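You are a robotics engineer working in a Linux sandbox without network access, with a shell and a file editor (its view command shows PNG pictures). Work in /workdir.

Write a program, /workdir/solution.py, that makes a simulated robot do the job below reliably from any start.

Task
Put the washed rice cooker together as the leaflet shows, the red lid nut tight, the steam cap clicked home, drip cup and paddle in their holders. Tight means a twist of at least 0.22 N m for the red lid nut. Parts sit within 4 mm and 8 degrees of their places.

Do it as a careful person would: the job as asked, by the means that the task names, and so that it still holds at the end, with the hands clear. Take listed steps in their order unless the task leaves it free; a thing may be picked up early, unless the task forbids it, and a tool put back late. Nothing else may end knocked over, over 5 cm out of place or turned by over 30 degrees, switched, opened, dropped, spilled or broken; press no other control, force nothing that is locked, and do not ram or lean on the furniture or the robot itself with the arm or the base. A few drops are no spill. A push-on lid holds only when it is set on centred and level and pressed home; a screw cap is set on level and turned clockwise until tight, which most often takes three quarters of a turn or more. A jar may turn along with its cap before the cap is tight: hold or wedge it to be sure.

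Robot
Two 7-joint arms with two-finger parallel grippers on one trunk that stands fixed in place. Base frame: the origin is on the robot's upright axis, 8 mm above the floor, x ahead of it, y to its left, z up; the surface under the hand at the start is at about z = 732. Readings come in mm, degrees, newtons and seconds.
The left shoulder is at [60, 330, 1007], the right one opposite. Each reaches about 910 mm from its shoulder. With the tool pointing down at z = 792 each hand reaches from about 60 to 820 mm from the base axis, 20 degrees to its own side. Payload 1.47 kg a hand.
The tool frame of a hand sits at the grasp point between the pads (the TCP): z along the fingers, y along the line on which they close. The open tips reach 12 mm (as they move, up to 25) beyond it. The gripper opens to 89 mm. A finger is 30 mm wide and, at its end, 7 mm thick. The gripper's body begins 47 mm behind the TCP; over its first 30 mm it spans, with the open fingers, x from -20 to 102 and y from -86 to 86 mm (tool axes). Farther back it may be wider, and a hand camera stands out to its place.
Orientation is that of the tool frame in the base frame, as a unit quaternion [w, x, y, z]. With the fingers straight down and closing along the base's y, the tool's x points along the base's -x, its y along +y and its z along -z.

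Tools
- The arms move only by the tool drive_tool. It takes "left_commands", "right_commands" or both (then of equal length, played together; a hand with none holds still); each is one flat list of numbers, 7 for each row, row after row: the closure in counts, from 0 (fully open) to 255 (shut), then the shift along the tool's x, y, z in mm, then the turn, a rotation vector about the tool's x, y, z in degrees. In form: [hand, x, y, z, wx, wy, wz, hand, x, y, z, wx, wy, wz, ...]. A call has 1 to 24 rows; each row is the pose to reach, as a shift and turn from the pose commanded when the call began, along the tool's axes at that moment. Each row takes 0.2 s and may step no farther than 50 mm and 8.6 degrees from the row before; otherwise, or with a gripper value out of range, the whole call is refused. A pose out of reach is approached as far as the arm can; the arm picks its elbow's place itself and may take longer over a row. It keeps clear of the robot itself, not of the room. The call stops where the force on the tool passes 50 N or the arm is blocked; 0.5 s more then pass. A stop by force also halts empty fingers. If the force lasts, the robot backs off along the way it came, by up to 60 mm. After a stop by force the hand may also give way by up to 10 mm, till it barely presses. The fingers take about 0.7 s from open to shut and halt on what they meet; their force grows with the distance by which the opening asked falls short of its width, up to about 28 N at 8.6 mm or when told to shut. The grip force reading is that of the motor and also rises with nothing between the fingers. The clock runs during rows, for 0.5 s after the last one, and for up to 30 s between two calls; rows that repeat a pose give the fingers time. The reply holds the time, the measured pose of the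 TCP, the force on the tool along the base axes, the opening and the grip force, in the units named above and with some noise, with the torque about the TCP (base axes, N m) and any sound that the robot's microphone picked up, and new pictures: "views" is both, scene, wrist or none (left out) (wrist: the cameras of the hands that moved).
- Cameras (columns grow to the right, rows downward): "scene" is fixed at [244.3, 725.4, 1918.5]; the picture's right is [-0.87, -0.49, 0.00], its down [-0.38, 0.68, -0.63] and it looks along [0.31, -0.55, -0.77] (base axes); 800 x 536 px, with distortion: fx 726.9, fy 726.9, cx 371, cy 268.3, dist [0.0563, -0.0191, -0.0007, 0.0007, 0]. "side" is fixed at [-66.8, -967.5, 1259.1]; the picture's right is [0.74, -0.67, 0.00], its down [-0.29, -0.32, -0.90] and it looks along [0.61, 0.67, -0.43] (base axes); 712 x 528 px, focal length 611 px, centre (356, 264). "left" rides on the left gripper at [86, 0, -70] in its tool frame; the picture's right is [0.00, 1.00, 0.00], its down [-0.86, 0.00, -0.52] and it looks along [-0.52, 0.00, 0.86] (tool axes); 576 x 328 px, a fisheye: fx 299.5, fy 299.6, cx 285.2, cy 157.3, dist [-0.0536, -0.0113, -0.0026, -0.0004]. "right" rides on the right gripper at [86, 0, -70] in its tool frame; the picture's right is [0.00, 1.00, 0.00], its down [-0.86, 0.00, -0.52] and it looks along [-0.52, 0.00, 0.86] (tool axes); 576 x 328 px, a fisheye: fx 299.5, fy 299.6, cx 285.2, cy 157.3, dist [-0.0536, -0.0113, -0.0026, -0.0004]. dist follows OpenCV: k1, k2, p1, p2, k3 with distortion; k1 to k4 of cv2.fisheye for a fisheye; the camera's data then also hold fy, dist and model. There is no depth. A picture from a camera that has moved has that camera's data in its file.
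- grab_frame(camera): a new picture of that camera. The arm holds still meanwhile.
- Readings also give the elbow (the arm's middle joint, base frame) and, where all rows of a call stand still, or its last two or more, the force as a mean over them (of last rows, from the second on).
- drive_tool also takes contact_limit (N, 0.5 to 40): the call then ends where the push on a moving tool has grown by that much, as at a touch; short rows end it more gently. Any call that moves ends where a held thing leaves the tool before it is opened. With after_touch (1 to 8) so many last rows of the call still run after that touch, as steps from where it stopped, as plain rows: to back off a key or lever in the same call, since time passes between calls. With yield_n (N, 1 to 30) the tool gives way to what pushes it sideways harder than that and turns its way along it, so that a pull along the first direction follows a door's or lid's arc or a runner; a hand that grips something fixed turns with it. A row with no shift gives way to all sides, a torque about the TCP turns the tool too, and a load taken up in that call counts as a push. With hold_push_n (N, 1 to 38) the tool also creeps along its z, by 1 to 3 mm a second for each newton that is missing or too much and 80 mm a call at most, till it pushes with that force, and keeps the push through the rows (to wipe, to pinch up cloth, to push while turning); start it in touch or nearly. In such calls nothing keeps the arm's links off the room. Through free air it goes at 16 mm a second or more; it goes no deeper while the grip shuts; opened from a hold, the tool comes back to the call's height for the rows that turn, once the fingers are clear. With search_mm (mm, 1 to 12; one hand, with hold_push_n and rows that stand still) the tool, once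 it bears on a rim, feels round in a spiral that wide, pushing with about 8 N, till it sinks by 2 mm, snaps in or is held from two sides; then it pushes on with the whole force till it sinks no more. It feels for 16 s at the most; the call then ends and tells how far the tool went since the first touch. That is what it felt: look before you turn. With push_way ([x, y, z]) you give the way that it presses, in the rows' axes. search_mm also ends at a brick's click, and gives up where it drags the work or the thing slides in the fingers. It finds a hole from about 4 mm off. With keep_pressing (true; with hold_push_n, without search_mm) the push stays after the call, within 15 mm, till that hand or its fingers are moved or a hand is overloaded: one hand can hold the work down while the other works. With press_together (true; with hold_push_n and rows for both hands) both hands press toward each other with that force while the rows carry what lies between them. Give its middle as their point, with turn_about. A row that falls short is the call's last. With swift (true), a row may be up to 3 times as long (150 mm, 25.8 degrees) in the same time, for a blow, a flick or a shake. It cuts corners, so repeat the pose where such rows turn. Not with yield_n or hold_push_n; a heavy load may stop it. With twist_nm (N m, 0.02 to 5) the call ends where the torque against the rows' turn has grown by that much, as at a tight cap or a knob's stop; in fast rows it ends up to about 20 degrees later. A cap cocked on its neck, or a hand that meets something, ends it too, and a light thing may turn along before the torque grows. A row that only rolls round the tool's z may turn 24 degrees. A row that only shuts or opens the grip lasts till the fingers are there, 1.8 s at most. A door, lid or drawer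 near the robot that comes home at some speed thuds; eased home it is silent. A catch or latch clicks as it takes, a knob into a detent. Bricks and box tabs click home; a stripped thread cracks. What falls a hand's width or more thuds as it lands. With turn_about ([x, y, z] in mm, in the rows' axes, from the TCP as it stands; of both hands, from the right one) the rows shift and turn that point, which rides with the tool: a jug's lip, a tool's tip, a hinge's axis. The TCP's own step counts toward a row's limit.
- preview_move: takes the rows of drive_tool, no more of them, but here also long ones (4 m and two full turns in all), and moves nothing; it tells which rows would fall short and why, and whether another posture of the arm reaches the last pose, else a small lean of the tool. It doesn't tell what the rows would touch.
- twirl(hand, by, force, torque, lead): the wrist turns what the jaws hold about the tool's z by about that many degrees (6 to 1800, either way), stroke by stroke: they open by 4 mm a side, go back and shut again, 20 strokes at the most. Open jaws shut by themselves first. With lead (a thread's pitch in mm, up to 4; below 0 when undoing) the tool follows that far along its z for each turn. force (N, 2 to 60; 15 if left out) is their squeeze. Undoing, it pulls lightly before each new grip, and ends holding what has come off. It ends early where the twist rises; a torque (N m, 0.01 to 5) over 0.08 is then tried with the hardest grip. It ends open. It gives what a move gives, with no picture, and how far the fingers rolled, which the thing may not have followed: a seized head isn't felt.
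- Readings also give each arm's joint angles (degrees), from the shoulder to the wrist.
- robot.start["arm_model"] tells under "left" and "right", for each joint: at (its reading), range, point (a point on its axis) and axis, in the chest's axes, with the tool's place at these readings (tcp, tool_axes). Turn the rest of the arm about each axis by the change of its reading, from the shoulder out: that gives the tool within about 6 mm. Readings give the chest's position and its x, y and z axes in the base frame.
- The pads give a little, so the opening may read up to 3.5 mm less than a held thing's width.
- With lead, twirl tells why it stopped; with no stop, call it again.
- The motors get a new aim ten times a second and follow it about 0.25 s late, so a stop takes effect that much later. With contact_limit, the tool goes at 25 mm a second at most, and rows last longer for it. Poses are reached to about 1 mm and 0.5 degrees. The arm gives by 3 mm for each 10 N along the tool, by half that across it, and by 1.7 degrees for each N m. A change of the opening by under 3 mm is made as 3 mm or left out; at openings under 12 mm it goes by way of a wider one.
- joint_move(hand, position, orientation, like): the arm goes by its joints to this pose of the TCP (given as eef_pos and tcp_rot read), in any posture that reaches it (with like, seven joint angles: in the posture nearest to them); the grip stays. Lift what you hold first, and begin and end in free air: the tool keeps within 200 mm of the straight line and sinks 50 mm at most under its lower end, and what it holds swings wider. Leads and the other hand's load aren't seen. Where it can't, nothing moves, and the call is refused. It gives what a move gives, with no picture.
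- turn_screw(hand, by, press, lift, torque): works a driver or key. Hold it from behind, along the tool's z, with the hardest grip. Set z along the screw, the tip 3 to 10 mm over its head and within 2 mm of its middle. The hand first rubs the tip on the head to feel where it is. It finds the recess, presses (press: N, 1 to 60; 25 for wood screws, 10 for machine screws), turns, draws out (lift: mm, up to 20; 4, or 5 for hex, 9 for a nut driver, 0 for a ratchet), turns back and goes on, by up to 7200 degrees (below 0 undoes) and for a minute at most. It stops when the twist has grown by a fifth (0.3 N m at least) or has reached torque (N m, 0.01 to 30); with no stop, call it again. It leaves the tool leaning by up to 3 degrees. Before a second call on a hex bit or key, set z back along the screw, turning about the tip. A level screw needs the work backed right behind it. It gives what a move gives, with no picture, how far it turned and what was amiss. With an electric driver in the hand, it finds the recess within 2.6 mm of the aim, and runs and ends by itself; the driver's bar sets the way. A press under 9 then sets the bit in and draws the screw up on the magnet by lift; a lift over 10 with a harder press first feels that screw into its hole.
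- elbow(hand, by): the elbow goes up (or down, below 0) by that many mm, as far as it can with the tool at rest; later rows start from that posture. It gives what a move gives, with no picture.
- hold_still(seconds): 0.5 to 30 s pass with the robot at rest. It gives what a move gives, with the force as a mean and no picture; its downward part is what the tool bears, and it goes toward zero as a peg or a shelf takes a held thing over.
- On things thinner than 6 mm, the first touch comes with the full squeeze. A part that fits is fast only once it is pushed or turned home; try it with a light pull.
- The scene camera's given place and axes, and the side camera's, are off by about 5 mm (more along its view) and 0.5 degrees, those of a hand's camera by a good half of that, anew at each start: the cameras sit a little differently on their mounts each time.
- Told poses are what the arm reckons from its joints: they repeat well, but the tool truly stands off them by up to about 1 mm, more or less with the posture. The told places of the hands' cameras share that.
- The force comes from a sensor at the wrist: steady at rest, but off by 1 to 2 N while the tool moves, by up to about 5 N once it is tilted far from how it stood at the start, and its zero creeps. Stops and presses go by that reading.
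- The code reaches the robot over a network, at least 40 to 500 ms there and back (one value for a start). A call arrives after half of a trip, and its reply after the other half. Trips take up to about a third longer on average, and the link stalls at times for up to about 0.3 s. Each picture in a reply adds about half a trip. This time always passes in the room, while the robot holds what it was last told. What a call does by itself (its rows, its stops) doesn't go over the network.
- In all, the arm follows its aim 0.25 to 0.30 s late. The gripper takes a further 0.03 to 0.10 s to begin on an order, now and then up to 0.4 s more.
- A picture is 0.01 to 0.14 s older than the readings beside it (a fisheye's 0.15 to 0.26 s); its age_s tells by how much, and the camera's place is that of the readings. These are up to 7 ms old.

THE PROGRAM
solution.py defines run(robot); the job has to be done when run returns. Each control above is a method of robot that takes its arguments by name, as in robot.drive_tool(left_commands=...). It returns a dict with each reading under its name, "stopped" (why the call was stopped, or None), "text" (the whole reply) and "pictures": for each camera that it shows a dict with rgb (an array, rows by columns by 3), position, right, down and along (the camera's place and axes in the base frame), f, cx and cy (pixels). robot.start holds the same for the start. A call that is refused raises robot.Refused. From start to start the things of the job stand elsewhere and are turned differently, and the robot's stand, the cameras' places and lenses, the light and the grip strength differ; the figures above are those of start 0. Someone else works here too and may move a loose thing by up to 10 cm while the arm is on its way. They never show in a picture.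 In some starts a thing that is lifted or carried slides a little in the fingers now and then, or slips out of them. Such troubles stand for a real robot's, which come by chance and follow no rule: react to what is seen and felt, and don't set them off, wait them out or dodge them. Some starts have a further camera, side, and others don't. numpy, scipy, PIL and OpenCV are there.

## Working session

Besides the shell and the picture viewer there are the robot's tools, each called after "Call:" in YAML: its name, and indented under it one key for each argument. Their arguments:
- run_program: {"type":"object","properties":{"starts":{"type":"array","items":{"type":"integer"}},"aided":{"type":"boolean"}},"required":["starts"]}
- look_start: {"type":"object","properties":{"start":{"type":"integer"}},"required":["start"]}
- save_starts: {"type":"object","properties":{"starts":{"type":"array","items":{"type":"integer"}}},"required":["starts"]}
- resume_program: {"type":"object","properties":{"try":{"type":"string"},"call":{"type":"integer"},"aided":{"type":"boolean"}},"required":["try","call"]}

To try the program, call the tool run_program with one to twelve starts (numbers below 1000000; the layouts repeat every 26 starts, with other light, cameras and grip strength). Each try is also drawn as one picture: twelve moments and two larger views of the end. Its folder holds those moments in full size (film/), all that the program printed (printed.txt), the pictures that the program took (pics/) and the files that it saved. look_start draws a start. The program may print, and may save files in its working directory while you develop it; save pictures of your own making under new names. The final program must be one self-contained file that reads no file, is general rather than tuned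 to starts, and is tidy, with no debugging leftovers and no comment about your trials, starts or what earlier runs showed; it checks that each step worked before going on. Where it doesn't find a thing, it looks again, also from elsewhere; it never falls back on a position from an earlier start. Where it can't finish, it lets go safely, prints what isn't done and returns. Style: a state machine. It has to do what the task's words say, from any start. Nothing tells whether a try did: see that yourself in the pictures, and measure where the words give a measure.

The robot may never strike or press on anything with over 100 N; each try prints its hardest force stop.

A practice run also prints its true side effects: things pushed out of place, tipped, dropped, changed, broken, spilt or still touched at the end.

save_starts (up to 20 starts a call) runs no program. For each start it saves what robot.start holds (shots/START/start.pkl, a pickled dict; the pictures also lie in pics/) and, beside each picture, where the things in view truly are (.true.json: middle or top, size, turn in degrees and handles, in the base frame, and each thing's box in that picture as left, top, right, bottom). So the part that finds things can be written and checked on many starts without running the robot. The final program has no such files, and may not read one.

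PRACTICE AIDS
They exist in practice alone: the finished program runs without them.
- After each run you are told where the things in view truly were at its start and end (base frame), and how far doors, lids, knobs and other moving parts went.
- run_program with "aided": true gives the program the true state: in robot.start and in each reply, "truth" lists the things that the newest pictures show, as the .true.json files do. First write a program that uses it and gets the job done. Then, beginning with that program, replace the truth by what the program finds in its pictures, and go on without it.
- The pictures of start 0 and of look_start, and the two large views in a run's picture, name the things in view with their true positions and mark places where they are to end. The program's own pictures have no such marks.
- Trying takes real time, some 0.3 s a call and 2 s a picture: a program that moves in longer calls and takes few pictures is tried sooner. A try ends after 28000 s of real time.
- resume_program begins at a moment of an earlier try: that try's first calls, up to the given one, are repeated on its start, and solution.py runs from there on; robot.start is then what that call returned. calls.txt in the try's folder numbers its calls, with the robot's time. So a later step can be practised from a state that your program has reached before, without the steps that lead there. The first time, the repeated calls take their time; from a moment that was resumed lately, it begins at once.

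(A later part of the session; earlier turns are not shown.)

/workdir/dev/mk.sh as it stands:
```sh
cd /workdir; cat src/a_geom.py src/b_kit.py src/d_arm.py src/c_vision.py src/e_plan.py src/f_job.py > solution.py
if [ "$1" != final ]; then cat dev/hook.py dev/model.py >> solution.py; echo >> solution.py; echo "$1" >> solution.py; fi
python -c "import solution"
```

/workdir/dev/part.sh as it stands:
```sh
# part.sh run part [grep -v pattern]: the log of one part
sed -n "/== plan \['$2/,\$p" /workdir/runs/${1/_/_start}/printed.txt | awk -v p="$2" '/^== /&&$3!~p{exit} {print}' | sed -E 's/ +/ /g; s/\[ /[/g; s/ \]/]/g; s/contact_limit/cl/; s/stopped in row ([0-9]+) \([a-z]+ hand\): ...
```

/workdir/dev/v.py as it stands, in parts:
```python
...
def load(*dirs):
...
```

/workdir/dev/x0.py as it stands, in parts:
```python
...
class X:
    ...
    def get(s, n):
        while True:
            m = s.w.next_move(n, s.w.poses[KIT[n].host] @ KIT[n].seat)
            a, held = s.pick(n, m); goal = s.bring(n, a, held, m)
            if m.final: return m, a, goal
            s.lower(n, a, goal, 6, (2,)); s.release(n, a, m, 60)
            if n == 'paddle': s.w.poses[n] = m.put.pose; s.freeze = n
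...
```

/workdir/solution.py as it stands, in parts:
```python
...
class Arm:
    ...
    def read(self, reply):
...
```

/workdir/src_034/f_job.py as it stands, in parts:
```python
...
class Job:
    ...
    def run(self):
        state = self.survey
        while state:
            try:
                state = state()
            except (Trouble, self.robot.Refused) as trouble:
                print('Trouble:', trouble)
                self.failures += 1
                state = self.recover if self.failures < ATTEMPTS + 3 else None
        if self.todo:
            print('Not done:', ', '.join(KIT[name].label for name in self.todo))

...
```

Call:
run_program:
  starts: [71,72,73,74,75,76,77,78,79,80,81,82]
  aided: true

```text
start 71: the program ran to its end; ended at 962 s after 498 calls; force stops 0; side effects: none; picture: runs/041_start71/film.png
truly, at the start (base frame, mm): rice cooker body middle [726.0, -207.0, 824.0], turned -101.0 degrees; inner pot middle [887.0, 74.0, 806.0], turned -84.0 degrees; steaming insert middle [658.0, 47.0, 781.0], turned -87.0 degrees; grey sealing gasket middle [578.0, -445.0, 757.0], turned -102.0 degrees; steel pressure plate middle [811.0, -477.0, 776.0], turned -100.0 degrees; cream lid shell middle [599.0, -671.0, 770.0], turned -106.0 degrees; pressure weight middle [703.0, 209.0, 763.0], turned -125.0 degrees; red float pin middle [675.0, 329.0, 770.0], turned -101.0 degrees; drip cup middle [859.0, -625.0, 774.0], turned -94.0 degrees; rice paddle middle [743.0, 290.0, 837.0], turned -101.0 degrees; red lid nut middle [551.0, 178.0, 762.0], turned -75.0 degrees; black steam cap middle [672.0, 284.0, 773.0], turned -101.0 degrees
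truly, at the end (base frame, mm): rice cooker body middle [726.0, -207.0, 824.0], turned -101.0 degrees; inner pot middle [733.0, -209.0, 841.0], turned -102.0 degrees; steaming insert middle [733.0, -209.0, 820.0], turned -113.0 degrees; grey sealing gasket middle [734.0, -210.0, 880.0], turned -50.0 degrees; steel pressure plate middle [743.0, -211.0, 907.0], turned -102.0 degrees; cream lid shell middle [733.0, -210.0, 910.0], turned -102.0 degrees; pressure weight middle [785.0, -221.0, 931.0], turned 163.0 degrees; red float pin middle [755.0, -161.0, 909.0], turned -58.0 degrees; drip cup middle [758.0, -85.0, 824.0], turned 80.0 degrees; rice paddle middle [710.0, -342.0, 862.0], turned -11.0 degrees; red lid nut middle [734.0, -209.0, 926.0], turned -130.0 degrees; black steam cap middle [734.0, -263.0, 915.0], turned -71.0 degrees

start 72: the program ran to its end; ended at 820 s after 498 calls; force stops 0; side effects: none; picture: runs/041_start72/film.png
truly, at the start (base frame, mm): rice cooker body middle [680.0, -120.0, 815.0], turned -92.0 degrees; inner pot middle [869.0, 182.0, 796.0], turned -69.0 degrees; steaming insert middle [642.0, 117.0, 771.0], turned -95.0 degrees; grey sealing gasket middle [602.0, -386.0, 747.0], turned -98.0 degrees; steel pressure plate middle [821.0, -375.0, 767.0], turned -86.0 degrees; cream lid shell middle [581.0, -589.0, 760.0], turned -92.0 degrees; pressure weight middle [718.0, 257.0, 754.0], turned -75.0 degrees; red float pin middle [586.0, 401.0, 760.0], turned -104.0 degrees; drip cup middle [758.0, -551.0, 764.0], turned -127.0 degrees; rice paddle middle [652.0, 359.0, 828.0], turned -104.0 degrees; red lid nut middle [448.0, 126.0, 752.0], turned -65.0 degrees; black steam cap middle [580.0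, 356.0, 763.0], turned -104.0 degrees; draining block middle [619.0, 367.0, 761.0], turned -104.0 degrees
truly, at the end (base frame, mm): rice cooker body middle [680.0, -120.0, 815.0], turned -92.0 degrees; inner pot middle [690.0, -122.0, 831.0], turned -92.0 degrees; steaming insert middle [690.0, -122.0, 810.0], turned -127.0 degrees; grey sealing gasket middle [690.0, -123.0, 870.0], turned -114.0 degrees; steel pressure plate middle [698.0, -123.0, 898.0], turned -92.0 degrees; cream lid shell middle [689.0, -122.0, 900.0], turned -92.0 degrees; pressure weight middle [741.0, -124.0, 922.0], turned 164.0 degrees; red float pin middle [703.0, -70.0, 899.0], turned -77.0 degrees; drip cup middle [692.0, 4.0, 814.0], turned -91.0 degrees; rice paddle middle [684.0, -256.0, 853.0], turned -2.0 degrees; red lid nut middle [689.0, -122.0, 916.0], turned -106.0 degrees; black steam cap middle [699.0, -174.0, 905.0], turned -77.0 degrees; draining block middle [619.0, 367.0, 761.0], turned -104.0 degrees

start 73: the program ran to its end; ended at 873 s after 540 calls; force stops 0; side effects: none; picture: runs/041_start73/film.png
truly, at the start (base frame, mm): rice cooker body middle [704.0, -122.0, 807.0], turned -92.0 degrees; inner pot middle [888.0, 137.0, 788.0], turned -95.0 degrees; steaming insert middle [586.0, 123.0, 763.0], turned -99.0 degrees; grey sealing gasket middle [606.0, -386.0, 739.0], turned -92.0 degrees; steel pressure plate middle [843.0, -382.0, 759.0], turned -96.0 degrees; cream lid shell middle [598.0, -623.0, 752.0], turned -83.0 degrees; pressure weight middle [708.0, 241.0, 746.0], turned -111.0 degrees; red float pin middle [621.0, 412.0, 752.0], turned -90.0 degrees; drip cup middle [779.0, -560.0, 756.0], turned -73.0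 degrees; rice paddle middle [694.0, 387.0, 820.0], turned -90.0 degrees; red lid nut middle [581.0, 242.0, 744.0], turned -108.0 degrees; black steam cap middle [626.0, 367.0, 755.0], turned -90.0 degrees; draining block middle [661.0, 387.0, 753.0], turned -90.0 degrees
truly, at the end (base frame, mm): rice cooker body middle [704.0, -122.0, 807.0], turned -92.0 degrees; inner pot middle [712.0, -125.0, 823.0], turned -93.0 degrees; steaming insert middle [713.0, -125.0, 802.0], turned -101.0 degrees; grey sealing gasket middle [713.0, -125.0, 862.0], turned -34.0 degrees; steel pressure plate middle [723.0, -125.0, 890.0], turned -92.0 degrees; cream lid shell middle [713.0, -124.0, 892.0], turned -92.0 degrees; pressure weight middle [765.0, -127.0, 914.0], turned 142.0 degrees; red float pin middle [727.0, -72.0, 891.0], turned 162.0 degrees; drip cup middle [717.0, 2.0, 806.0], turned 88.0 degrees; rice paddle middle [709.0, -258.0, 845.0], turned -2.0 degrees; red lid nut middle [713.0, -124.0, 908.0], turned -152.0 degrees; black steam cap middle [723.0, -177.0, 897.0], turned 117.0 degrees; draining block middle [661.0, 387.0, 753.0], turned -90.0 degrees

start 74: the program ran to its end; ended at 917 s after 535 calls; force stops 0; side effects: none; picture: runs/041_start74/film.png
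truly, at the start (base frame, mm): rice cooker body middle [664.0, -145.0, 823.0], turned -94.0 degrees; inner pot middle [865.0, 158.0, 804.0], turned -104.0 degrees; steaming insert middle [657.0, 91.0, 779.0], turned -98.0 degrees; grey sealing gasket middle [573.0, -397.0, 755.0], turned -95.0 degrees; steel pressure plate middle [842.0, -428.0, 775.0], turned -94.0 degrees; cream lid shell middle [571.0, -631.0, 768.0], turned -118.0 degrees; pressure weight middle [667.0, 220.0, 761.0], turned -69.0 degrees; red float pin middle [626.0, 384.0, 768.0], turned -111.0 degrees; drip cup middle [795.0, -585.0, 772.0], turned -99.0 degrees; rice paddle middle [686.0, 334.0, 836.0], turned -111.0 degrees; red lid nut middle [533.0, 208.0, 760.0], turned -87.0 degrees; black steam cap middle [615.0, 340.0, 771.0], turned -111.0 degrees
truly, at the end (base frame, mm): rice cooker body middle [664.0, -145.0, 823.0], turned -94.0 degrees; inner pot middle [674.0, -147.0, 839.0], turned -95.0 degrees; steaming insert middle [673.0, -147.0, 818.0], turned -117.0 degrees; grey sealing gasket middle [673.0, -147.0, 878.0], turned -69.0 degrees; steel pressure plate middle [681.0, -148.0, 906.0], turned -95.0 degrees; cream lid shell middle [672.0, -147.0, 908.0], turned -94.0 degrees; pressure weight middle [724.0, -151.0, 929.0], turned -104.0 degrees; red float pin middle [688.0, -96.0, 907.0], turned -94.0 degrees; drip cup middle [680.0, -21.0, 822.0], turned -94.0 degrees; rice paddle middle [663.0, -281.0, 861.0], turned -4.0 degrees; red lid nut middle [672.0, -147.0, 924.0], turned -131.0 degrees; black steam cap middle [679.0, -200.0, 913.0], turned -80.0 degrees; draining block middle [654.0, 346.0, 769.0], turned -111.0 degrees

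start 75: the program ran to its end; ended at 1140 s after 573 calls; force stops 0; side effects: none; picture: runs/041_start75/film.png
truly, at the start (base frame, mm): rice cooker body middle [679.0, -32.0, 818.0], turned -85.0 degrees; inner pot middle [917.0, 228.0, 800.0], turned -57.0 degrees; steaming insert middle [524.0, 192.0, 775.0], turned -96.0 degrees; grey sealing gasket middle [581.0, -308.0, 751.0], turned -91.0 degrees; steel pressure plate middle [887.0, -272.0, 770.0], turned -85.0 degrees; cream lid shell middle [706.0, -535.0, 764.0], turned -95.0 degrees; pressure weight middle [665.0, 384.0, 757.0], turned -76.0 degrees; red float pin middle [479.0, 455.0, 764.0], turned -87.0 degrees; drip cup middle [845.0, -442.0, 768.0], turned -63.0 degrees; rice paddle middle [554.0, 434.0, 831.0], turned -87.0 degrees; red lid nut middle [657.0, 278.0, 756.0], turned -69.0 degrees; black steam cap middle [486.0, 411.0, 766.0], turned -87.0 degrees; draining block middle [520.0, 432.0, 765.0], turned -87.0 degrees
truly, at the end (base frame, mm): rice cooker body middle [679.0, -32.0, 818.0], turned -85.0 degrees; inner pot middle [688.0, -33.0, 835.0], turned -86.0 degrees; steaming insert middle [687.0, -33.0, 814.0], turned -122.0 degrees; grey sealing gasket middle [688.0, -34.0, 874.0], turned -117.0 degrees; steel pressure plate middle [696.0, -32.0, 901.0], turned -86.0 degrees; cream lid shell middle [688.0, -33.0, 904.0], turned -85.0 degrees; pressure weight middle [739.0, -28.0, 925.0], turned -146.0 degrees; red float pin middle [694.0, 20.0, 903.0], turned -176.0 degrees; drip cup middle [677.0, 95.0, 818.0], turned 95.0 degrees; rice paddle middle [698.0, -166.0, 856.0], turned 5.0 degrees; red lid nut middle [687.0, -33.0, 920.0],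 turned -137.0 degrees; black steam cap middle [704.0, -84.0, 909.0], turned 140.0 degrees; draining block middle [520.0, 432.0, 765.0], turned -87.0 degrees

start 76: the program ran to its end; ended at 869 s after 536 calls; force stops 0; side effects: none; picture: runs/041_start76/film.png
truly, at the start (base frame, mm): rice cooker body middle [709.0, -108.0, 819.0], turned -89.0 degrees; inner pot middle [824.0, 177.0, 800.0], turned -107.0 degrees; steaming insert middle [604.0, 144.0, 775.0], turned -86.0 degrees; grey sealing gasket middle [581.0, -387.0, 751.0], turned -75.0 degrees; steel pressure plate middle [825.0, -363.0, 771.0], turned -90.0 degrees; cream lid shell middle [683.0, -609.0, 764.0], turned -88.0 degrees; pressure weight middle [641.0, 269.0, 758.0], turned -76.0 degrees; red float pin middle [509.0, 387.0, 764.0], turned -95.0 degrees; drip cup middle [891.0, -491.0, 768.0], turned -98.0 degrees; rice paddle middle [580.0, 355.0, 832.0], turned -95.0 degrees; red lid nut middle [461.0, 217.0, 756.0], turned -93.0 degrees; black steam cap middle [510.0, 342.0, 767.0], turned -95.0 degrees
truly, at the end (base frame, mm): rice cooker body middle [709.0, -108.0, 819.0], turned -89.0 degrees; inner pot middle [717.0, -107.0, 835.0], turned -91.0 degrees; steaming insert middle [717.0, -108.0, 814.0], turned -117.0 degrees; grey sealing gasket middle [716.0, -108.0, 874.0], turned -15.0 degrees; steel pressure plate middle [725.0, -109.0, 902.0], turned -91.0 degrees; cream lid shell middle [715.0, -109.0, 904.0], turned -90.0 degrees; pressure weight middle [768.0, -109.0, 926.0], turned 163.0 degrees; red float pin middle [727.0, -56.0, 903.0], turned -45.0 degrees; drip cup middle [716.0, 18.0, 818.0], turned -90.0 degrees; rice paddle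 middle [718.0, -243.0, 857.0], turned 1.0 degrees; red lid nut middle [716.0, -109.0, 920.0], turned -148.0 degrees; black steam cap middle [727.0, -161.0, 909.0], turned -76.0 degrees; draining block middle [546.0, 358.0, 765.0], turned -95.0 degrees

start 77: the program ran to its end; ended at 989 s after 528 calls; force stops 0; side effects: none; picture: runs/041_start77/film.png
truly, at the start (base frame, mm): rice cooker body middle [674.0, -115.0, 814.0], turned -92.0 degrees; inner pot middle [842.0, 174.0, 796.0], turned -103.0 degrees; steaming insert middle [600.0, 123.0, 771.0], turned -98.0 degrees; grey sealing gasket middle [583.0, -389.0, 747.0], turned -93.0 degrees; steel pressure plate middle [829.0, -369.0, 766.0], turned -94.0 degrees; cream lid shell middle [659.0, -624.0, 760.0], turned -73.0 degrees; pressure weight middle [655.0, 230.0, 753.0], turned -91.0 degrees; red float pin middle [597.0, 413.0, 760.0], turned -107.0 degrees; drip cup middle [864.0, -547.0, 764.0], turned -100.0 degrees; rice paddle middle [660.0, 367.0, 827.0], turned -107.0 degrees; red lid nut middle [509.0, 271.0, 752.0], turned -77.0 degrees; black steam cap middle [589.0, 368.0, 763.0], turned -107.0 degrees
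truly, at the end (base frame, mm): rice cooker body middle [674.0, -115.0, 814.0], turned -92.0 degrees; inner pot middle [683.0, -116.0, 831.0], turned -92.0 degrees; steaming insert middle [683.0, -117.0, 810.0], turned -129.0 degrees; grey sealing gasket middle [683.0, -116.0, 870.0], turned -49.0 degrees; steel pressure plate middle [693.0, -117.0, 897.0], turned -93.0 degrees; cream lid shell middle [683.0, -116.0, 900.0], turned -94.0 degrees; pressure weight middle [736.0, -119.0, 921.0], turned -125.0 degrees; red float pin middle [698.0, -65.0, 899.0], turned -79.0 degrees; drip cup middle [688.0, 12.0, 814.0], turned -91.0 degrees; rice paddle middle [678.0, -250.0, 852.0], turned -3.0 degrees; red lid nut middle [684.0, -116.0, 916.0], turned -133.0 degrees; black steam cap middle [692.0, -169.0, 905.0], turned 131.0 degrees; draining block middle [628.0, 377.0, 761.0], turned -107.0 degrees

start 78: the program ran to its end; ended at 1005 s after 527 calls; force stops 0; side effects: none; picture: runs/041_start78/film.png
truly, at the start (base frame, mm): rice cooker body middle [669.0, -189.0, 806.0], turned -95.0 degrees; inner pot middle [888.0, 73.0, 788.0], turned -84.0 degrees; steaming insert middle [662.0, 62.0, 763.0], turned -95.0 degrees; grey sealing gasket middle [573.0, -442.0, 739.0], turned -100.0 degrees; steel pressure plate middle [815.0, -469.0, 758.0], turned -97.0 degrees; cream lid shell middle [527.0, -662.0, 752.0], turned -103.0 degrees; pressure weight middle [565.0, 103.0, 745.0], turned -94.0 degrees; red float pin middle [531.0, 323.0, 752.0], turned -87.0 degrees; drip cup middle [722.0, -618.0, 756.0], turned -125.0 degrees; rice paddle middle [606.0, 301.0, 819.0], turned -87.0 degrees; red lid nut middle [713.0,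 179.0, 744.0], turned -81.0 degrees; black steam cap middle [538.0, 278.0, 755.0], turned -87.0 degrees; draining block middle [572.0, 299.0, 753.0], turned -87.0 degrees
truly, at the end (base frame, mm): rice cooker body middle [669.0, -189.0, 806.0], turned -95.0 degrees; inner pot middle [680.0, -191.0, 823.0], turned -97.0 degrees; steaming insert middle [680.0, -190.0, 802.0], turned -117.0 degrees; grey sealing gasket middle [679.0, -190.0, 862.0], turned -77.0 degrees; steel pressure plate middle [688.0, -192.0, 889.0], turned -96.0 degrees; cream lid shell middle [679.0, -191.0, 892.0], turned -96.0 degrees; pressure weight middle [731.0, -196.0, 913.0], turned -130.0 degrees; red float pin middle [696.0, -140.0, 891.0], turned -126.0 degrees; drip cup middle [690.0, -65.0, 806.0], turned -95.0 degrees; rice paddle middle [666.0, -324.0, 844.0], turned -5.0 degrees; red lid nut middle [679.0, -191.0, 908.0], turned -38.0 degrees; black steam cap middle [685.0, -244.0, 897.0], turned 158.0 degrees; draining block middle [572.0, 299.0, 753.0], turned -87.0 degrees

start 79: the program ran to its end; ended at 1044 s after 537 calls; force stops 0; side effects: none; picture: runs/041_start79/film.png
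truly, at the start (base frame, mm): rice cooker body middle [704.0, -98.0, 819.0], turned -90.0 degrees; inner pot middle [872.0, 208.0, 800.0], turned -98.0 degrees; steaming insert middle [675.0, 148.0, 775.0], turned -88.0 degrees; grey sealing gasket middle [632.0, -349.0, 751.0], turned -92.0 degrees; steel pressure plate middle [870.0, -357.0, 771.0], turned -90.0 degrees; cream lid shell middle [637.0, -572.0, 764.0], turned -102.0 degrees; pressure weight middle [565.0, 157.0, 758.0], turned -84.0 degrees; red float pin middle [629.0, 435.0, 764.0], turned -108.0 degrees; drip cup middle [826.0, -521.0, 768.0], turned -91.0 degrees; rice paddle middle [691.0, 388.0, 832.0], turned -108.0 degrees; red lid nut middle [484.0, 207.0, 756.0], turned -52.0 degrees; black steam cap middle [620.0, 391.0, 767.0], turned -108.0 degrees; draining block middle [660.0, 399.0, 765.0], turned -108.0 degrees
truly, at the end (base frame, mm): rice cooker body middle [704.0, -98.0, 819.0], turned -90.0 degrees; inner pot middle [714.0, -99.0, 835.0], turned -89.0 degrees; steaming insert middle [712.0, -100.0, 814.0], turned -113.0 degrees; grey sealing gasket middle [713.0, -100.0, 874.0], turned -107.0 degrees; steel pressure plate middle [722.0, -100.0, 902.0], turned -91.0 degrees; cream lid shell middle [711.0, -99.0, 904.0], turned -91.0 degrees; pressure weight middle [764.0, -100.0, 926.0], turned -86.0 degrees; red float pin middle [725.0, -48.0, 903.0], turned 164.0 degrees; drip cup middle [713.0, 28.0, 818.0], turned -90.0 degrees; rice paddle middle [712.0, -234.0, 857.0], turned 0.0 degrees; red lid nut middle [712.0, -100.0, 920.0], turned -91.0 degrees; black steam cap middle [723.0, -151.0, 909.0], turned -77.0 degrees; draining block middle [660.0, 399.0, 765.0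], turned -108.0 degrees

start 80: the program ran to its end; ended at 1061 s after 587 calls; force stops 0; side effects: none; picture: runs/041_start80/film.png
truly, at the start (base frame, mm): rice cooker body middle [662.0, -161.0, 810.0], turned -97.0 degrees; inner pot middle [917.0, 109.0, 791.0], turned -78.0 degrees; steaming insert middle [692.0, 68.0, 766.0], turned -97.0 degrees; grey sealing gasket middle [506.0, -419.0, 742.0], turned -106.0 degrees; steel pressure plate middle [810.0, -452.0, 762.0], turned -97.0 degrees; cream lid shell middle [584.0, -659.0, 755.0], turned -93.0 degrees; pressure weight middle [755.0, 161.0, 748.0], turned -107.0 degrees; red float pin middle [622.0, 324.0, 755.0], turned -78.0 degrees; drip cup middle [768.0, -633.0, 759.0], turned -79.0 degrees; rice paddle middle [699.0, 315.0, 823.0], turned -78.0 degrees; red lid nut middle [555.0, 138.0, 747.0], turned -66.0 degrees; black steam cap middle [636.0, 281.0, 758.0], turned -78.0 degrees
truly, at the end (base frame, mm): rice cooker body middle [662.0, -161.0, 810.0], turned -97.0 degrees; inner pot middle [671.0, -165.0, 826.0], turned -97.0 degrees; steaming insert middle [671.0, -164.0, 805.0], turned -119.0 degrees; grey sealing gasket middle [671.0, -165.0, 865.0], turned -65.0 degrees; steel pressure plate middle [680.0, -166.0, 893.0], turned -98.0 degrees; cream lid shell middle [670.0, -165.0, 895.0], turned -98.0 degrees; pressure weight middle [722.0, -172.0, 916.0], turned -175.0 degrees; red float pin middle [689.0, -115.0, 894.0], turned -53.0 degrees; drip cup middle [686.0, -38.0, 809.0], turned 82.0 degrees; rice paddle middle [655.0, -297.0, 848.0], turned -8.0 degrees; red lid nut middle [670.0, -165.0, 911.0], turned -91.0 degrees; black steam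 cap middle [674.0, -218.0, 900.0], turned 127.0 degrees

start 81: the program ran to its end; ended at 729 s after 456 calls; force stops 0; side effects: none; picture: runs/041_start81/film.png
truly, at the start (base frame, mm): rice cooker body middle [674.0, -238.0, 817.0], turned -98.0 degrees; inner pot middle [835.0, 19.0, 799.0], turned -99.0 degrees; steaming insert middle [614.0, 25.0, 774.0], turned -106.0 degrees; grey sealing gasket middle [469.0, -468.0, 750.0], turned -101.0 degrees; steel pressure plate middle [776.0, -526.0, 769.0], turned -99.0 degrees; cream lid shell middle [514.0, -705.0, 763.0], turned -100.0 degrees; pressure weight middle [693.0, 123.0, 756.0], turned -71.0 degrees; red float pin middle [602.0, 288.0, 763.0], turned -95.0 degrees; drip cup middle [690.0, -666.0, 767.0], turned -73.0 degrees; rice paddle middle [674.0, 257.0, 830.0], turned -95.0 degrees; red lid nut middle [539.0, 179.0, 755.0], turned -109.0 degrees; black steam cap middle [604.0, 243.0, 766.0], turned -95.0 degrees; draining block middle [640.0, 260.0, 764.0], turned -95.0 degrees
truly, at the end (base frame, mm): rice cooker body middle [674.0, -238.0, 817.0], turned -98.0 degrees; inner pot middle [684.0, -242.0, 834.0], turned -99.0 degrees; steaming insert middle [684.0, -242.0, 813.0], turned -114.0 degrees; grey sealing gasket middle [683.0, -241.0, 873.0], turned -66.0 degrees; steel pressure plate middle [692.0, -243.0, 900.0], turned -98.0 degrees; cream lid shell middle [682.0, -242.0, 903.0], turned -98.0 degrees; pressure weight middle [734.0, -250.0, 924.0], turned -109.0 degrees; red float pin middle [702.0, -192.0, 902.0], turned -143.0 degrees; drip cup middle [700.0, -114.0, 817.0], turned 82.0 degrees; rice paddle middle [665.0, -373.0,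 855.0], turned -8.0 degrees; red lid nut middle [682.0, -241.0, 919.0], turned -154.0 degrees; black steam cap middle [687.0, -295.0, 908.0], turned 172.0 degrees

start 82: the program ran to its end; ended at 890 s after 515 calls; force stops 0; side effects: none; picture: runs/041_start82/film.png
truly, at the start (base frame, mm): rice cooker body middle [669.0, -234.0, 822.0], turned -102.0 degrees; inner pot middle [872.0, 48.0, 803.0], turned -102.0 degrees; steaming insert middle [557.0, 38.0, 778.0], turned -105.0 degrees; grey sealing gasket middle [515.0, -481.0, 754.0], turned -94.0 degrees; steel pressure plate middle [766.0, -507.0, 774.0], turned -100.0 degrees; cream lid shell middle [558.0, -703.0, 767.0], turned -104.0 degrees; pressure weight middle [691.0, 68.0, 760.0], turned -85.0 degrees; red float pin middle [623.0, 279.0, 767.0], turned -108.0 degrees; drip cup middle [700.0, -688.0, 771.0], turned -77.0 degrees; rice paddle middle [686.0, 233.0, 835.0], turned -108.0 degrees; red lid nut middle [529.0, 174.0, 759.0], turned -109.0 degrees; black steam cap middle [614.0, 235.0, 770.0], turned -108.0 degrees; draining block middle [654.0, 243.0, 768.0], turned -108.0 degrees
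truly, at the end (base frame, mm): rice cooker body middle [669.0, -234.0, 822.0], turned -102.0 degrees; inner pot middle [678.0, -237.0, 838.0], turned -105.0 degrees; steaming insert middle [677.0, -237.0, 817.0], turned -119.0 degrees; grey sealing gasket middle [678.0, -238.0, 877.0], turned -64.0 degrees; steel pressure plate middle [687.0, -239.0, 905.0], turned -103.0 degrees; cream lid shell middle [677.0, -236.0, 907.0], turned -103.0 degrees; pressure weight middle [728.0, -248.0, 928.0], turned -112.0 degrees; red float pin middle [701.0, -188.0, 906.0], turned -133.0 degrees; drip cup middle [703.0, -112.0, 821.0], turned 78.0 degrees; rice paddle middle [650.0, -369.0, 860.0], turned -12.0 degrees; red lid nut middle [677.0, -237.0, 923.0], turned -163.0 degrees; black steam cap middle [677.0, -290.0, 912.0], turned -89.0 degrees
```

```bash
cd /workdir; python dev/rep.py 041 | sed 's/Trouble: //g' | cut -c1-900; ls runs/041_start71; cat dev/rep.py
```

```text
041_start71 |pot l60 (alig body 0.52 e0.9) |insert r15 |gasket r0 |insert |plate r30 |lid r-15 (alig plate 0.40 e2.4) |nut r12 |cap r45 (appr cap 0.99 e2.3) |pin l45 |weight r45 (alig lid 0.49 e0.7) |lid |paddle l-63> r-63 POISE |cup r45> r20 |lid | END [] t961 paddle 3.5/1
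041_start72 |pot l40 (alig body 0.49 e0.9) |insert r15 |gasket r0 <<the fingers met something on their way to the sealing gasket>> RECOVER SEARCH r0 |insert |plate r30 |lid r-15 |nut r12 |cap l45 (alig lid 0.36 e0.7) |pin l30 |weight l45 |lid |paddle l-63> r-63 POISE |cup r20 |lid | END [] t820 paddle 3.3/1
041_start73 |pot l40 |insert r15 <<the fingers did not close on the steaming insert>> RECOVER SEARCH r8 |gasket r0 |insert |plate r30 |lid r-15 |nut r25 |cap l45 (alig lid 0.51 e1.0) |pin l30 |weight l45 |lid |paddle l-63> (appr paddle 0.83 e2.7) r-63 POISE r-63 POISE |cup r20 |lid | END [] t873 paddle 3.5/1
041_start74 |pot l40 |insert r15 |gasket r0 |insert |plate r30 |lid r-15 |nut r12 |cap l45 (alig lid 0.27 e0.4) |pin l30 |weight r30 |lid r-15 RECENTRE |paddle l-63> r-63 POISE r0 POISE |cup r30> r15 |lid | END [] t916 paddle 3.3/1
041_start75 |pot l50 |insert r15 |gasket r0 |insert |plate r30 |lid r-15 |nut l25 |cap l30 |pin l15 |weight l30 |lid r15 RECENTRE |paddle l-63> r-63 POISE r-63 POISE |cup r30> <<the right arm was stopped on its way: stopped in row 4 (right hand): the held thing left the tool; th>> RECOVER SEARCH l0 |lid | END [] t1139 paddle 3.0/1
041_start76 |pot l40 (alig body 0.80 e2.4) (alig body 0.75 e2.3) |insert r15 |gasket r0 |insert |plate r30 |lid r-15 |nut r12 |cap r30 |pin l30 |weight l45 |lid |paddle l-63> r-63 (appr paddle 0.93 e2.4) POISE r-63 POISE r-63 POISE |cup r35> (appr cup 0.79 e2.3) l15 |lid | END [] t869 pot 3.4/0 cap 3.6/0 paddle 3.3/1
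041_start77 |pot l40 |insert r15 |gasket r0 |insert |plate r30 |lid r0 |nut r25 |cap l30 |pin l30 |weight r30 |lid |paddle l-63> r-63 POISE |cup r35> l15 lower:31 |lid | END [] t988
041_start78 |pot l50 (alig body 0.43 e2.2) |insert r15 |gasket r0 |insert |plate r15 |lid r-15 |nut l40 |cap r30 |pin r30 |weight r15 |lid |paddle r-63 lower:13 POISE r0 POISE r0 POISE |cup r15 |lid | END [] t1004 pot 3.0/0 insert 3.5/0
041_start79 |pot l40 |insert r22 |gasket r0 |insert r15 RECENTRE |plate r30 |lid r-15 |nut r12 |cap l45 (alig lid 0.36 e0.4) |pin l30 |weight r30 |lid |paddle l-63> r-63 lower:30 POISE |cup r30> l30 |lid | END [] t1043 paddle 3.6/2
041_start80 |pot l50 (alig body 0.46 e2.7) (alig body 0.52 e2.4) |insert r22 |gasket r0 <<the right arm was stopped on its way: stopped in row 8 (right hand): the held thing left the tool; th>> RECOVER SEARCH r0 |insert |plate r15 |lid r-15 |nut r12 |cap l45 (alig lid 0.41 e0.5) |pin l30 |weight l45 |lid |paddle l-63> r-63 (appr paddle 0.16 e37.0) <<the rice paddle is not where it was>> RECOVER SEARCH r-63 POISE |cup r30> r15 |lid | END [] t1061 paddle 3.6/1
041_start81 |pot r40 |insert r8 |gasket r0 |insert |plate r15 |lid r-15 |nut r12 |cap r30 |pin r30 |weight r30 |lid |paddle l88> r-63 POISE r-20 POISE |cup r15 |lid | END [] t729
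041_start82 |pot l50 |insert r8 |gasket r0 |insert |plate r15 |lid r-15 |nut r12 |cap r30 |pin r30 |weight r15 |lid |paddle l-63> r-63 POISE r0 POISE |cup r15 |lid | END [] t889 paddle 3.7/1
calls.txt
film
film.png
log.pkl
pics
printed.txt
solution.py
"""compact report of runs: python rep.py 020 [-t]"""
import sys,glob,re
for d in sorted(glob.glob('/workdir/runs/%s*'%sys.argv[1])):
    L=open(d+'/printed.txt').read().split('\n'); o=[]; part=None; last=None; st=''
    for l in L:
        m=re.match(r"== (\w+) \[(.*?)\] call (\d+)",l)
        if m:
            s,p,c=m[1],m[2].strip("'"),int(m[3])
            if last and last[0] in('lower','run_down','tighten') and c-last[1]>(12 if last[0]=='lower' else 60 if last[0]=='run_down' else 20): o.append('%s:%d'%(last[0],c-last[1]))
            if p!=part: o.append('|'+p); part=p
            if s not in 'survey plan approach grasp carry align lower release advance take_nut run_down tighten centre click finish check set_down inspect leave_nut press_cap look_again'.split(): o.append(s.upper())
            last=(s,c)
        elif l.startswith('   move'): w=l.split(); o.append(w[1][0]+w[6]+('>' if w[2]=='relay' else ''))
        elif l.startswith('   track'):
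            w=l.split(); m=re.search(r'\] err \[(.*?)\] yaw (\S+) tilt (\S+)/(\d+)( stale)?',l)
            e=[float(x) for x in m[1].split()] if m and not m[5] else [0,0,0]
            bad=max(abs(x) for x in e)
            if last[0]!='search' and ((float(w[3])<.55 and not (w[1]=='sight' and last[0]=='align' and part in('plate','lid'))) or bad>2.2): o.append('(%s %s %s e%.1f)'%(last[0][:4],w[2],w[3],bad))
        elif l.startswith('Trouble') or 'Error' in l or 'REFUSED' in l or l.startswith('Not') or l.startswith('not'): o.append('<<%s>>'%l.strip()[:110])
        elif l.startswith('END'): o.append(l)
    print(d.split('/')[-1],' '.join(o))
```

```bash
cd /workdir; bash dev/part.sh 041_72 gasket | head -14; bash dev/part.sh 041_73 insert | head -12; python - <<'E'
import json,glob,collections
S=collections.defaultdict(collections.Counter)
for d in glob.glob('/workdir/shots/*'):
    seen={}
    for f in glob.glob(d+'/**/*.true.json',recursive=True):
        j=json.load(open(f)); j=j if isinstance(j,list) else j.get('things',j)
        for t in j: seen[t['name']]=tuple(t.get('size',()))
    for k,v in seen.items(): S[k][v]+=1
for k,v in S.items(): print(k,dict(v))
E
```

```text
== plan ['gasket'] call 88 t 152
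 move right seat w 19 lean 0 cost 0.5 [3. 30. 0 111. 0 39. 2.] [25. 36. 0 79. 0 65. -19.]
== approach ['gasket'] call 88 t 152
 track approach gasket 0.93 d [-1.1 -1.4 -1.] [0 0 -0.] err [0.8 0.5 -0.1] yaw -0.0 tilt 0.0/0 | prior err [2. 1.9 1.] yaw -0.0 tilt 0.0/0
== grasp ['gasket'] call 94 t 159
Trouble: the fingers met something on their way to the sealing gasket
== recover ['gasket'] call 101 t 168
== search ['gasket'] call 102 t 169
 track follow body 0.85 d [1.1 -0.2 0.9] [0 0 0.3] err [1.3 -0.5 0.6] yaw 0.6 tilt 0.0/0 | prior err [0.2 -0.2 -0.3] yaw 0.3 tilt 0.0/0
 find gasket 0.73 err [1.3 0.7 1.5] yaw -0.0 tilt 0.0/0
== plan ['gasket'] call 112 t 184
 move right seat w 19 lean 0 cost 0.5 [-10. 17. 0 131. 0 31. 5.] [13. 30. 0 89. 0 62. 45.]
== approach ['gasket'] call 112 t 184
 track approach gasket 0.85 d [-0.8 -0.8 -1.4] [0 0 -0.] err [0.5 -0.1 0.1] yaw -0.0 tilt 0.0/0 | prior err [1.3 0.7 1.5] yaw -0.0 tilt 0.0/0
== plan ['insert'] call 56 t 103
 move right seat w 16 lean 15 cost 0.5 [40. 45. 0 86. 2. 35. -6.] [18. 39. 0 88. -2. 38. 7.]
== approach ['insert'] call 57 t 107
 track approach insert 0.94 d [-0.6 2.5 -0.3] [0 0. 0.1] err [0.1 0.3 0.8] yaw -0.0 tilt 0.0/0 | prior err [0.7 -2.2 1.] yaw -0.0 tilt 0.0/0
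== grasp ['insert'] call 60 t 111
Trouble: the fingers did not close on the steaming insert
== recover ['insert'] call 64 t 118
== search ['insert'] call 66 t 121
 track follow block 0.99 d [-1. -0.2 -1.] [0 0 0.] err [-1.2 -1.3 -0.] yaw 0.3 tilt 0.0/0 | prior err [-0.1 -1.1 1.] yaw 0.3 tilt 0.0/0
 find insert 0.94 err [0.8 -1.3 0.5] yaw -0.0 tilt 0.0/0
== plan ['insert'] call 78 t 140
 move right seat w 16 lean 8 cost 0.6 [35. 38. 0 94. -1. 40. 6.] [17. 44. 0 77. 2. 51. -11.]
rice cooker body {(281.0, 231.0, 149.0): 52}
inner pot {(212.0, 176.0, 112.0): 52}
steaming insert {(138.0, 136.0, 62.0): 52}
grey sealing gasket {(176.0, 176.0, 14.0): 52}
steel pressure plate {(174.0, 193.0, 53.0): 52}
cream lid shell {(176.0, 176.0, 40.0): 52}
pressure weight {(26.0, 26.0, 26.0): 52}
red float pin {(14.0, 14.0, 30.0): 52}
drip cup {(22.0, 50.0, 48.0): 52}
rice paddle {(56.0, 10.0, 165.0): 52}
red lid nut {(41.0, 41.0, 24.0): 52}
black steam cap {(38.0, 37.0, 26.0): 52}
draining block {(100.0, 130.0, 42.0): 28}
```

View /workdir/runs/041_start76/film.png

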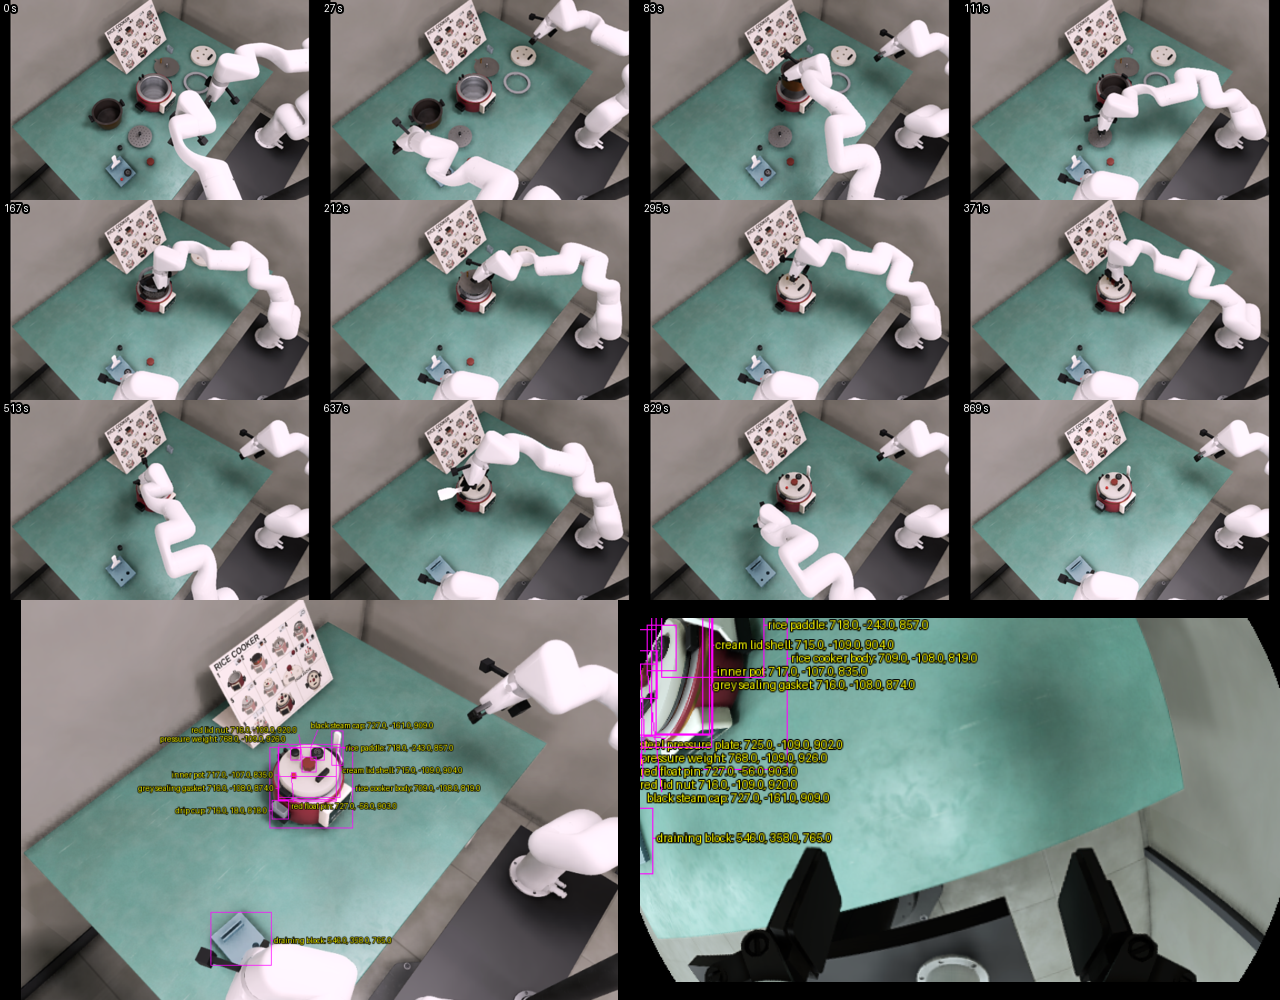

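```bash
cd /workdir; python - <<'E'
import glob,re
for d in sorted(glob.glob('runs/0[1-4]*')):
    try: L=open(d+'/printed.txt').read().split('\n')
    except: continue
    if '_DROP=dict' in open(d+'/solution.py').read(): continue
    st=''; end=[l for l in L if l.startswith('END')]
    for i,l in enumerate(L):
        m=re.match(r"== (\w+) \[(.*?)\] call (\d+)",l)
        if m: st=m[1]+' '+m[2]; c0=int(m[3])
        if l.startswith('Trouble') and ('left the tool' in l or 'slipped' in l):
            p=[x for x in L[:i] if re.match(r' +\.\d+',x)][-1]
            pos=re.findall(r'\[([^\]]*)\] F',p)
            print(d[5:],st,'+%d'%(int(p.split()[0][1:])-c0),pos,end[0][:22] if end else '')
E
```

```text
017_start23 carry 'pot' +1 ['813.9 198.  936.5'] END todo ['pot', 'inse
017_start23 carry 'pot' +1 ['840.4 324.6 971.2'] END todo ['pot', 'inse
020_start19 carry 'paddle' +1 ['672.2  65.9 915.3'] END todo ['paddle', 'c
022_start0 carry 'gasket' +2 [' 582.5 -363.   948.7'] END [] t765 paddle 5.8
022_start12 carry 'pot' +1 [' 672.5  -68.7 1051.3'] END ['pot'] t583 pot 6
022_start3 carry 'gasket' +1 [' 490.1 -391.9  806.3'] END ['paddle'] t981 po
022_start4 carry 'cap' +2 ['719.9 -57.5 952.4'] END ['cap'] t620 cap 4
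022_start8 carry 'plate' +2 [' 778.4 -466.   904. '] END [] t1159 pot 3.0/0
022_start8 carry 'plate' +2 [' 780.3 -464.9  917.6'] END [] t1159 pot 3.0/0
030_start39 carry 'cup' +5 ['519.7 156.2 919.8'] END [] t1795 paddle 4.
030_start39 carry 'cup' +3 ['457.6  80.  802.4'] END [] t1795 paddle 4.
030_start40 align 'pot' +3 [' 652.1   66.9 1013.9'] END [] t1345 paddle 3.
030_start40 carry 'weight' +1 ['738.8 240.5 880.1'] END [] t1345 paddle 3.
030_start40 carry 'paddle' +2 ['612.3 225.8 924.8'] END [] t1345 paddle 3.
030_start40 grasp 'paddle' +5 ['725.9 183.8 819.5'] END [] t1345 paddle 3.
030_start41 carry 'nut' +3 ['648.1  21.4 973.9'] END [] t1461 paddle 3.
030_start41 carry 'pin' +3 ['666.4 164.3 988.1'] END [] t1461 paddle 3.
030_start41 grasp 'pin' +5 ['682.4 315.1 795.3'] END [] t1461 paddle 3.
030_start41 carry 'paddle' +1 [' 750.3  204.  1107.8'] END [] t1461 paddle 3.
030_start41 carry 'paddle' +1 ['791.4 303.1 868.9'] END [] t1461 paddle 3.
030_start45 carry 'nut' +1 ['635.2  73.7 892.1'] END [] t1308 paddle 5.
030_start45 carry 'paddle' +1 [' 583.     0.5 1013.1'] END [] t1308 paddle 5.
030_start46 carry 'weight' +1 ['714.8 215.3 836.2'] END [] t1047 paddle 4.
030_start46 grasp 'weight' +5 ['559.4 186.3 818.2'] END [] t1047 paddle 4.
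031_start40 grasp 'pot' +14 ['860.4 241.5 953.4'] END [] t217 insert 258
031_start40 align 'pot' +3 [' 653.7   35.1 1068.1'] END [] t217 insert 258
032_start49 align 'pot' +3 [' 673.6   47.3 1064.4'] END [] t1056 paddle 3.
032_start49 grasp 'weight' +8 ['662.8 381.7 825.8'] END [] t1056 paddle 3.
032_start59 grasp 'weight' +13 ['684.  184.6 828.5'] END [] t1006 insert 3.
032_start60 grasp 'gasket' +6 [' 578.  -342.8  820.5'] END [] t1147 pot 3.0/0
039_start61 align 'pot' +3 [' 649.3   75.6 1051.2'] END [] t1781 insert 3.
039_start61 carry 'pin' +3 ['684.7 145.9 988.9'] END [] t1781 insert 3.
039_start61 carry 'cup' +1 [' 867.2 -419.4  998. '] END [] t1781 insert 3.
039_start63 grasp 'insert' +7 ['631.   19.9 838.9'] END ['paddle'] t1041 p
039_start64 grasp 'nut' +14 ['629.1 208.9 818.6'] END [] t1455 paddle 3.
039_start64 carry 'pin' +2 ['609.5 181.3 998.1'] END [] t1455 paddle 3.
039_start64 grasp 'paddle' +14 ['627.9  71.  803.1'] END [] t1455 paddle 3.
039_start65 carry 'insert' +1 ['528.9  61.6 938.9'] END [] t911 paddle 3.4
039_start65 carry 'weight' +1 ['666.1  87.9 893.8'] END [] t911 paddle 3.4
041_start75 carry 'cup' +4 [' 557.1  276.  1007.4'] END [] t1139 paddle 3.
041_start80 carry 'gasket' +1 [' 505.  -338.6  932.8'] END [] t1061 paddle 3.
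```

```bash
cd /workdir; cp -r src src_041; bash dev/mk.sh "_SEED=3; _ONLY=ORDER[:5]; _DROP=dict(insert='slip',gasket='slip',plate='slip',lid='slip')"
```

```text
(no output)
```

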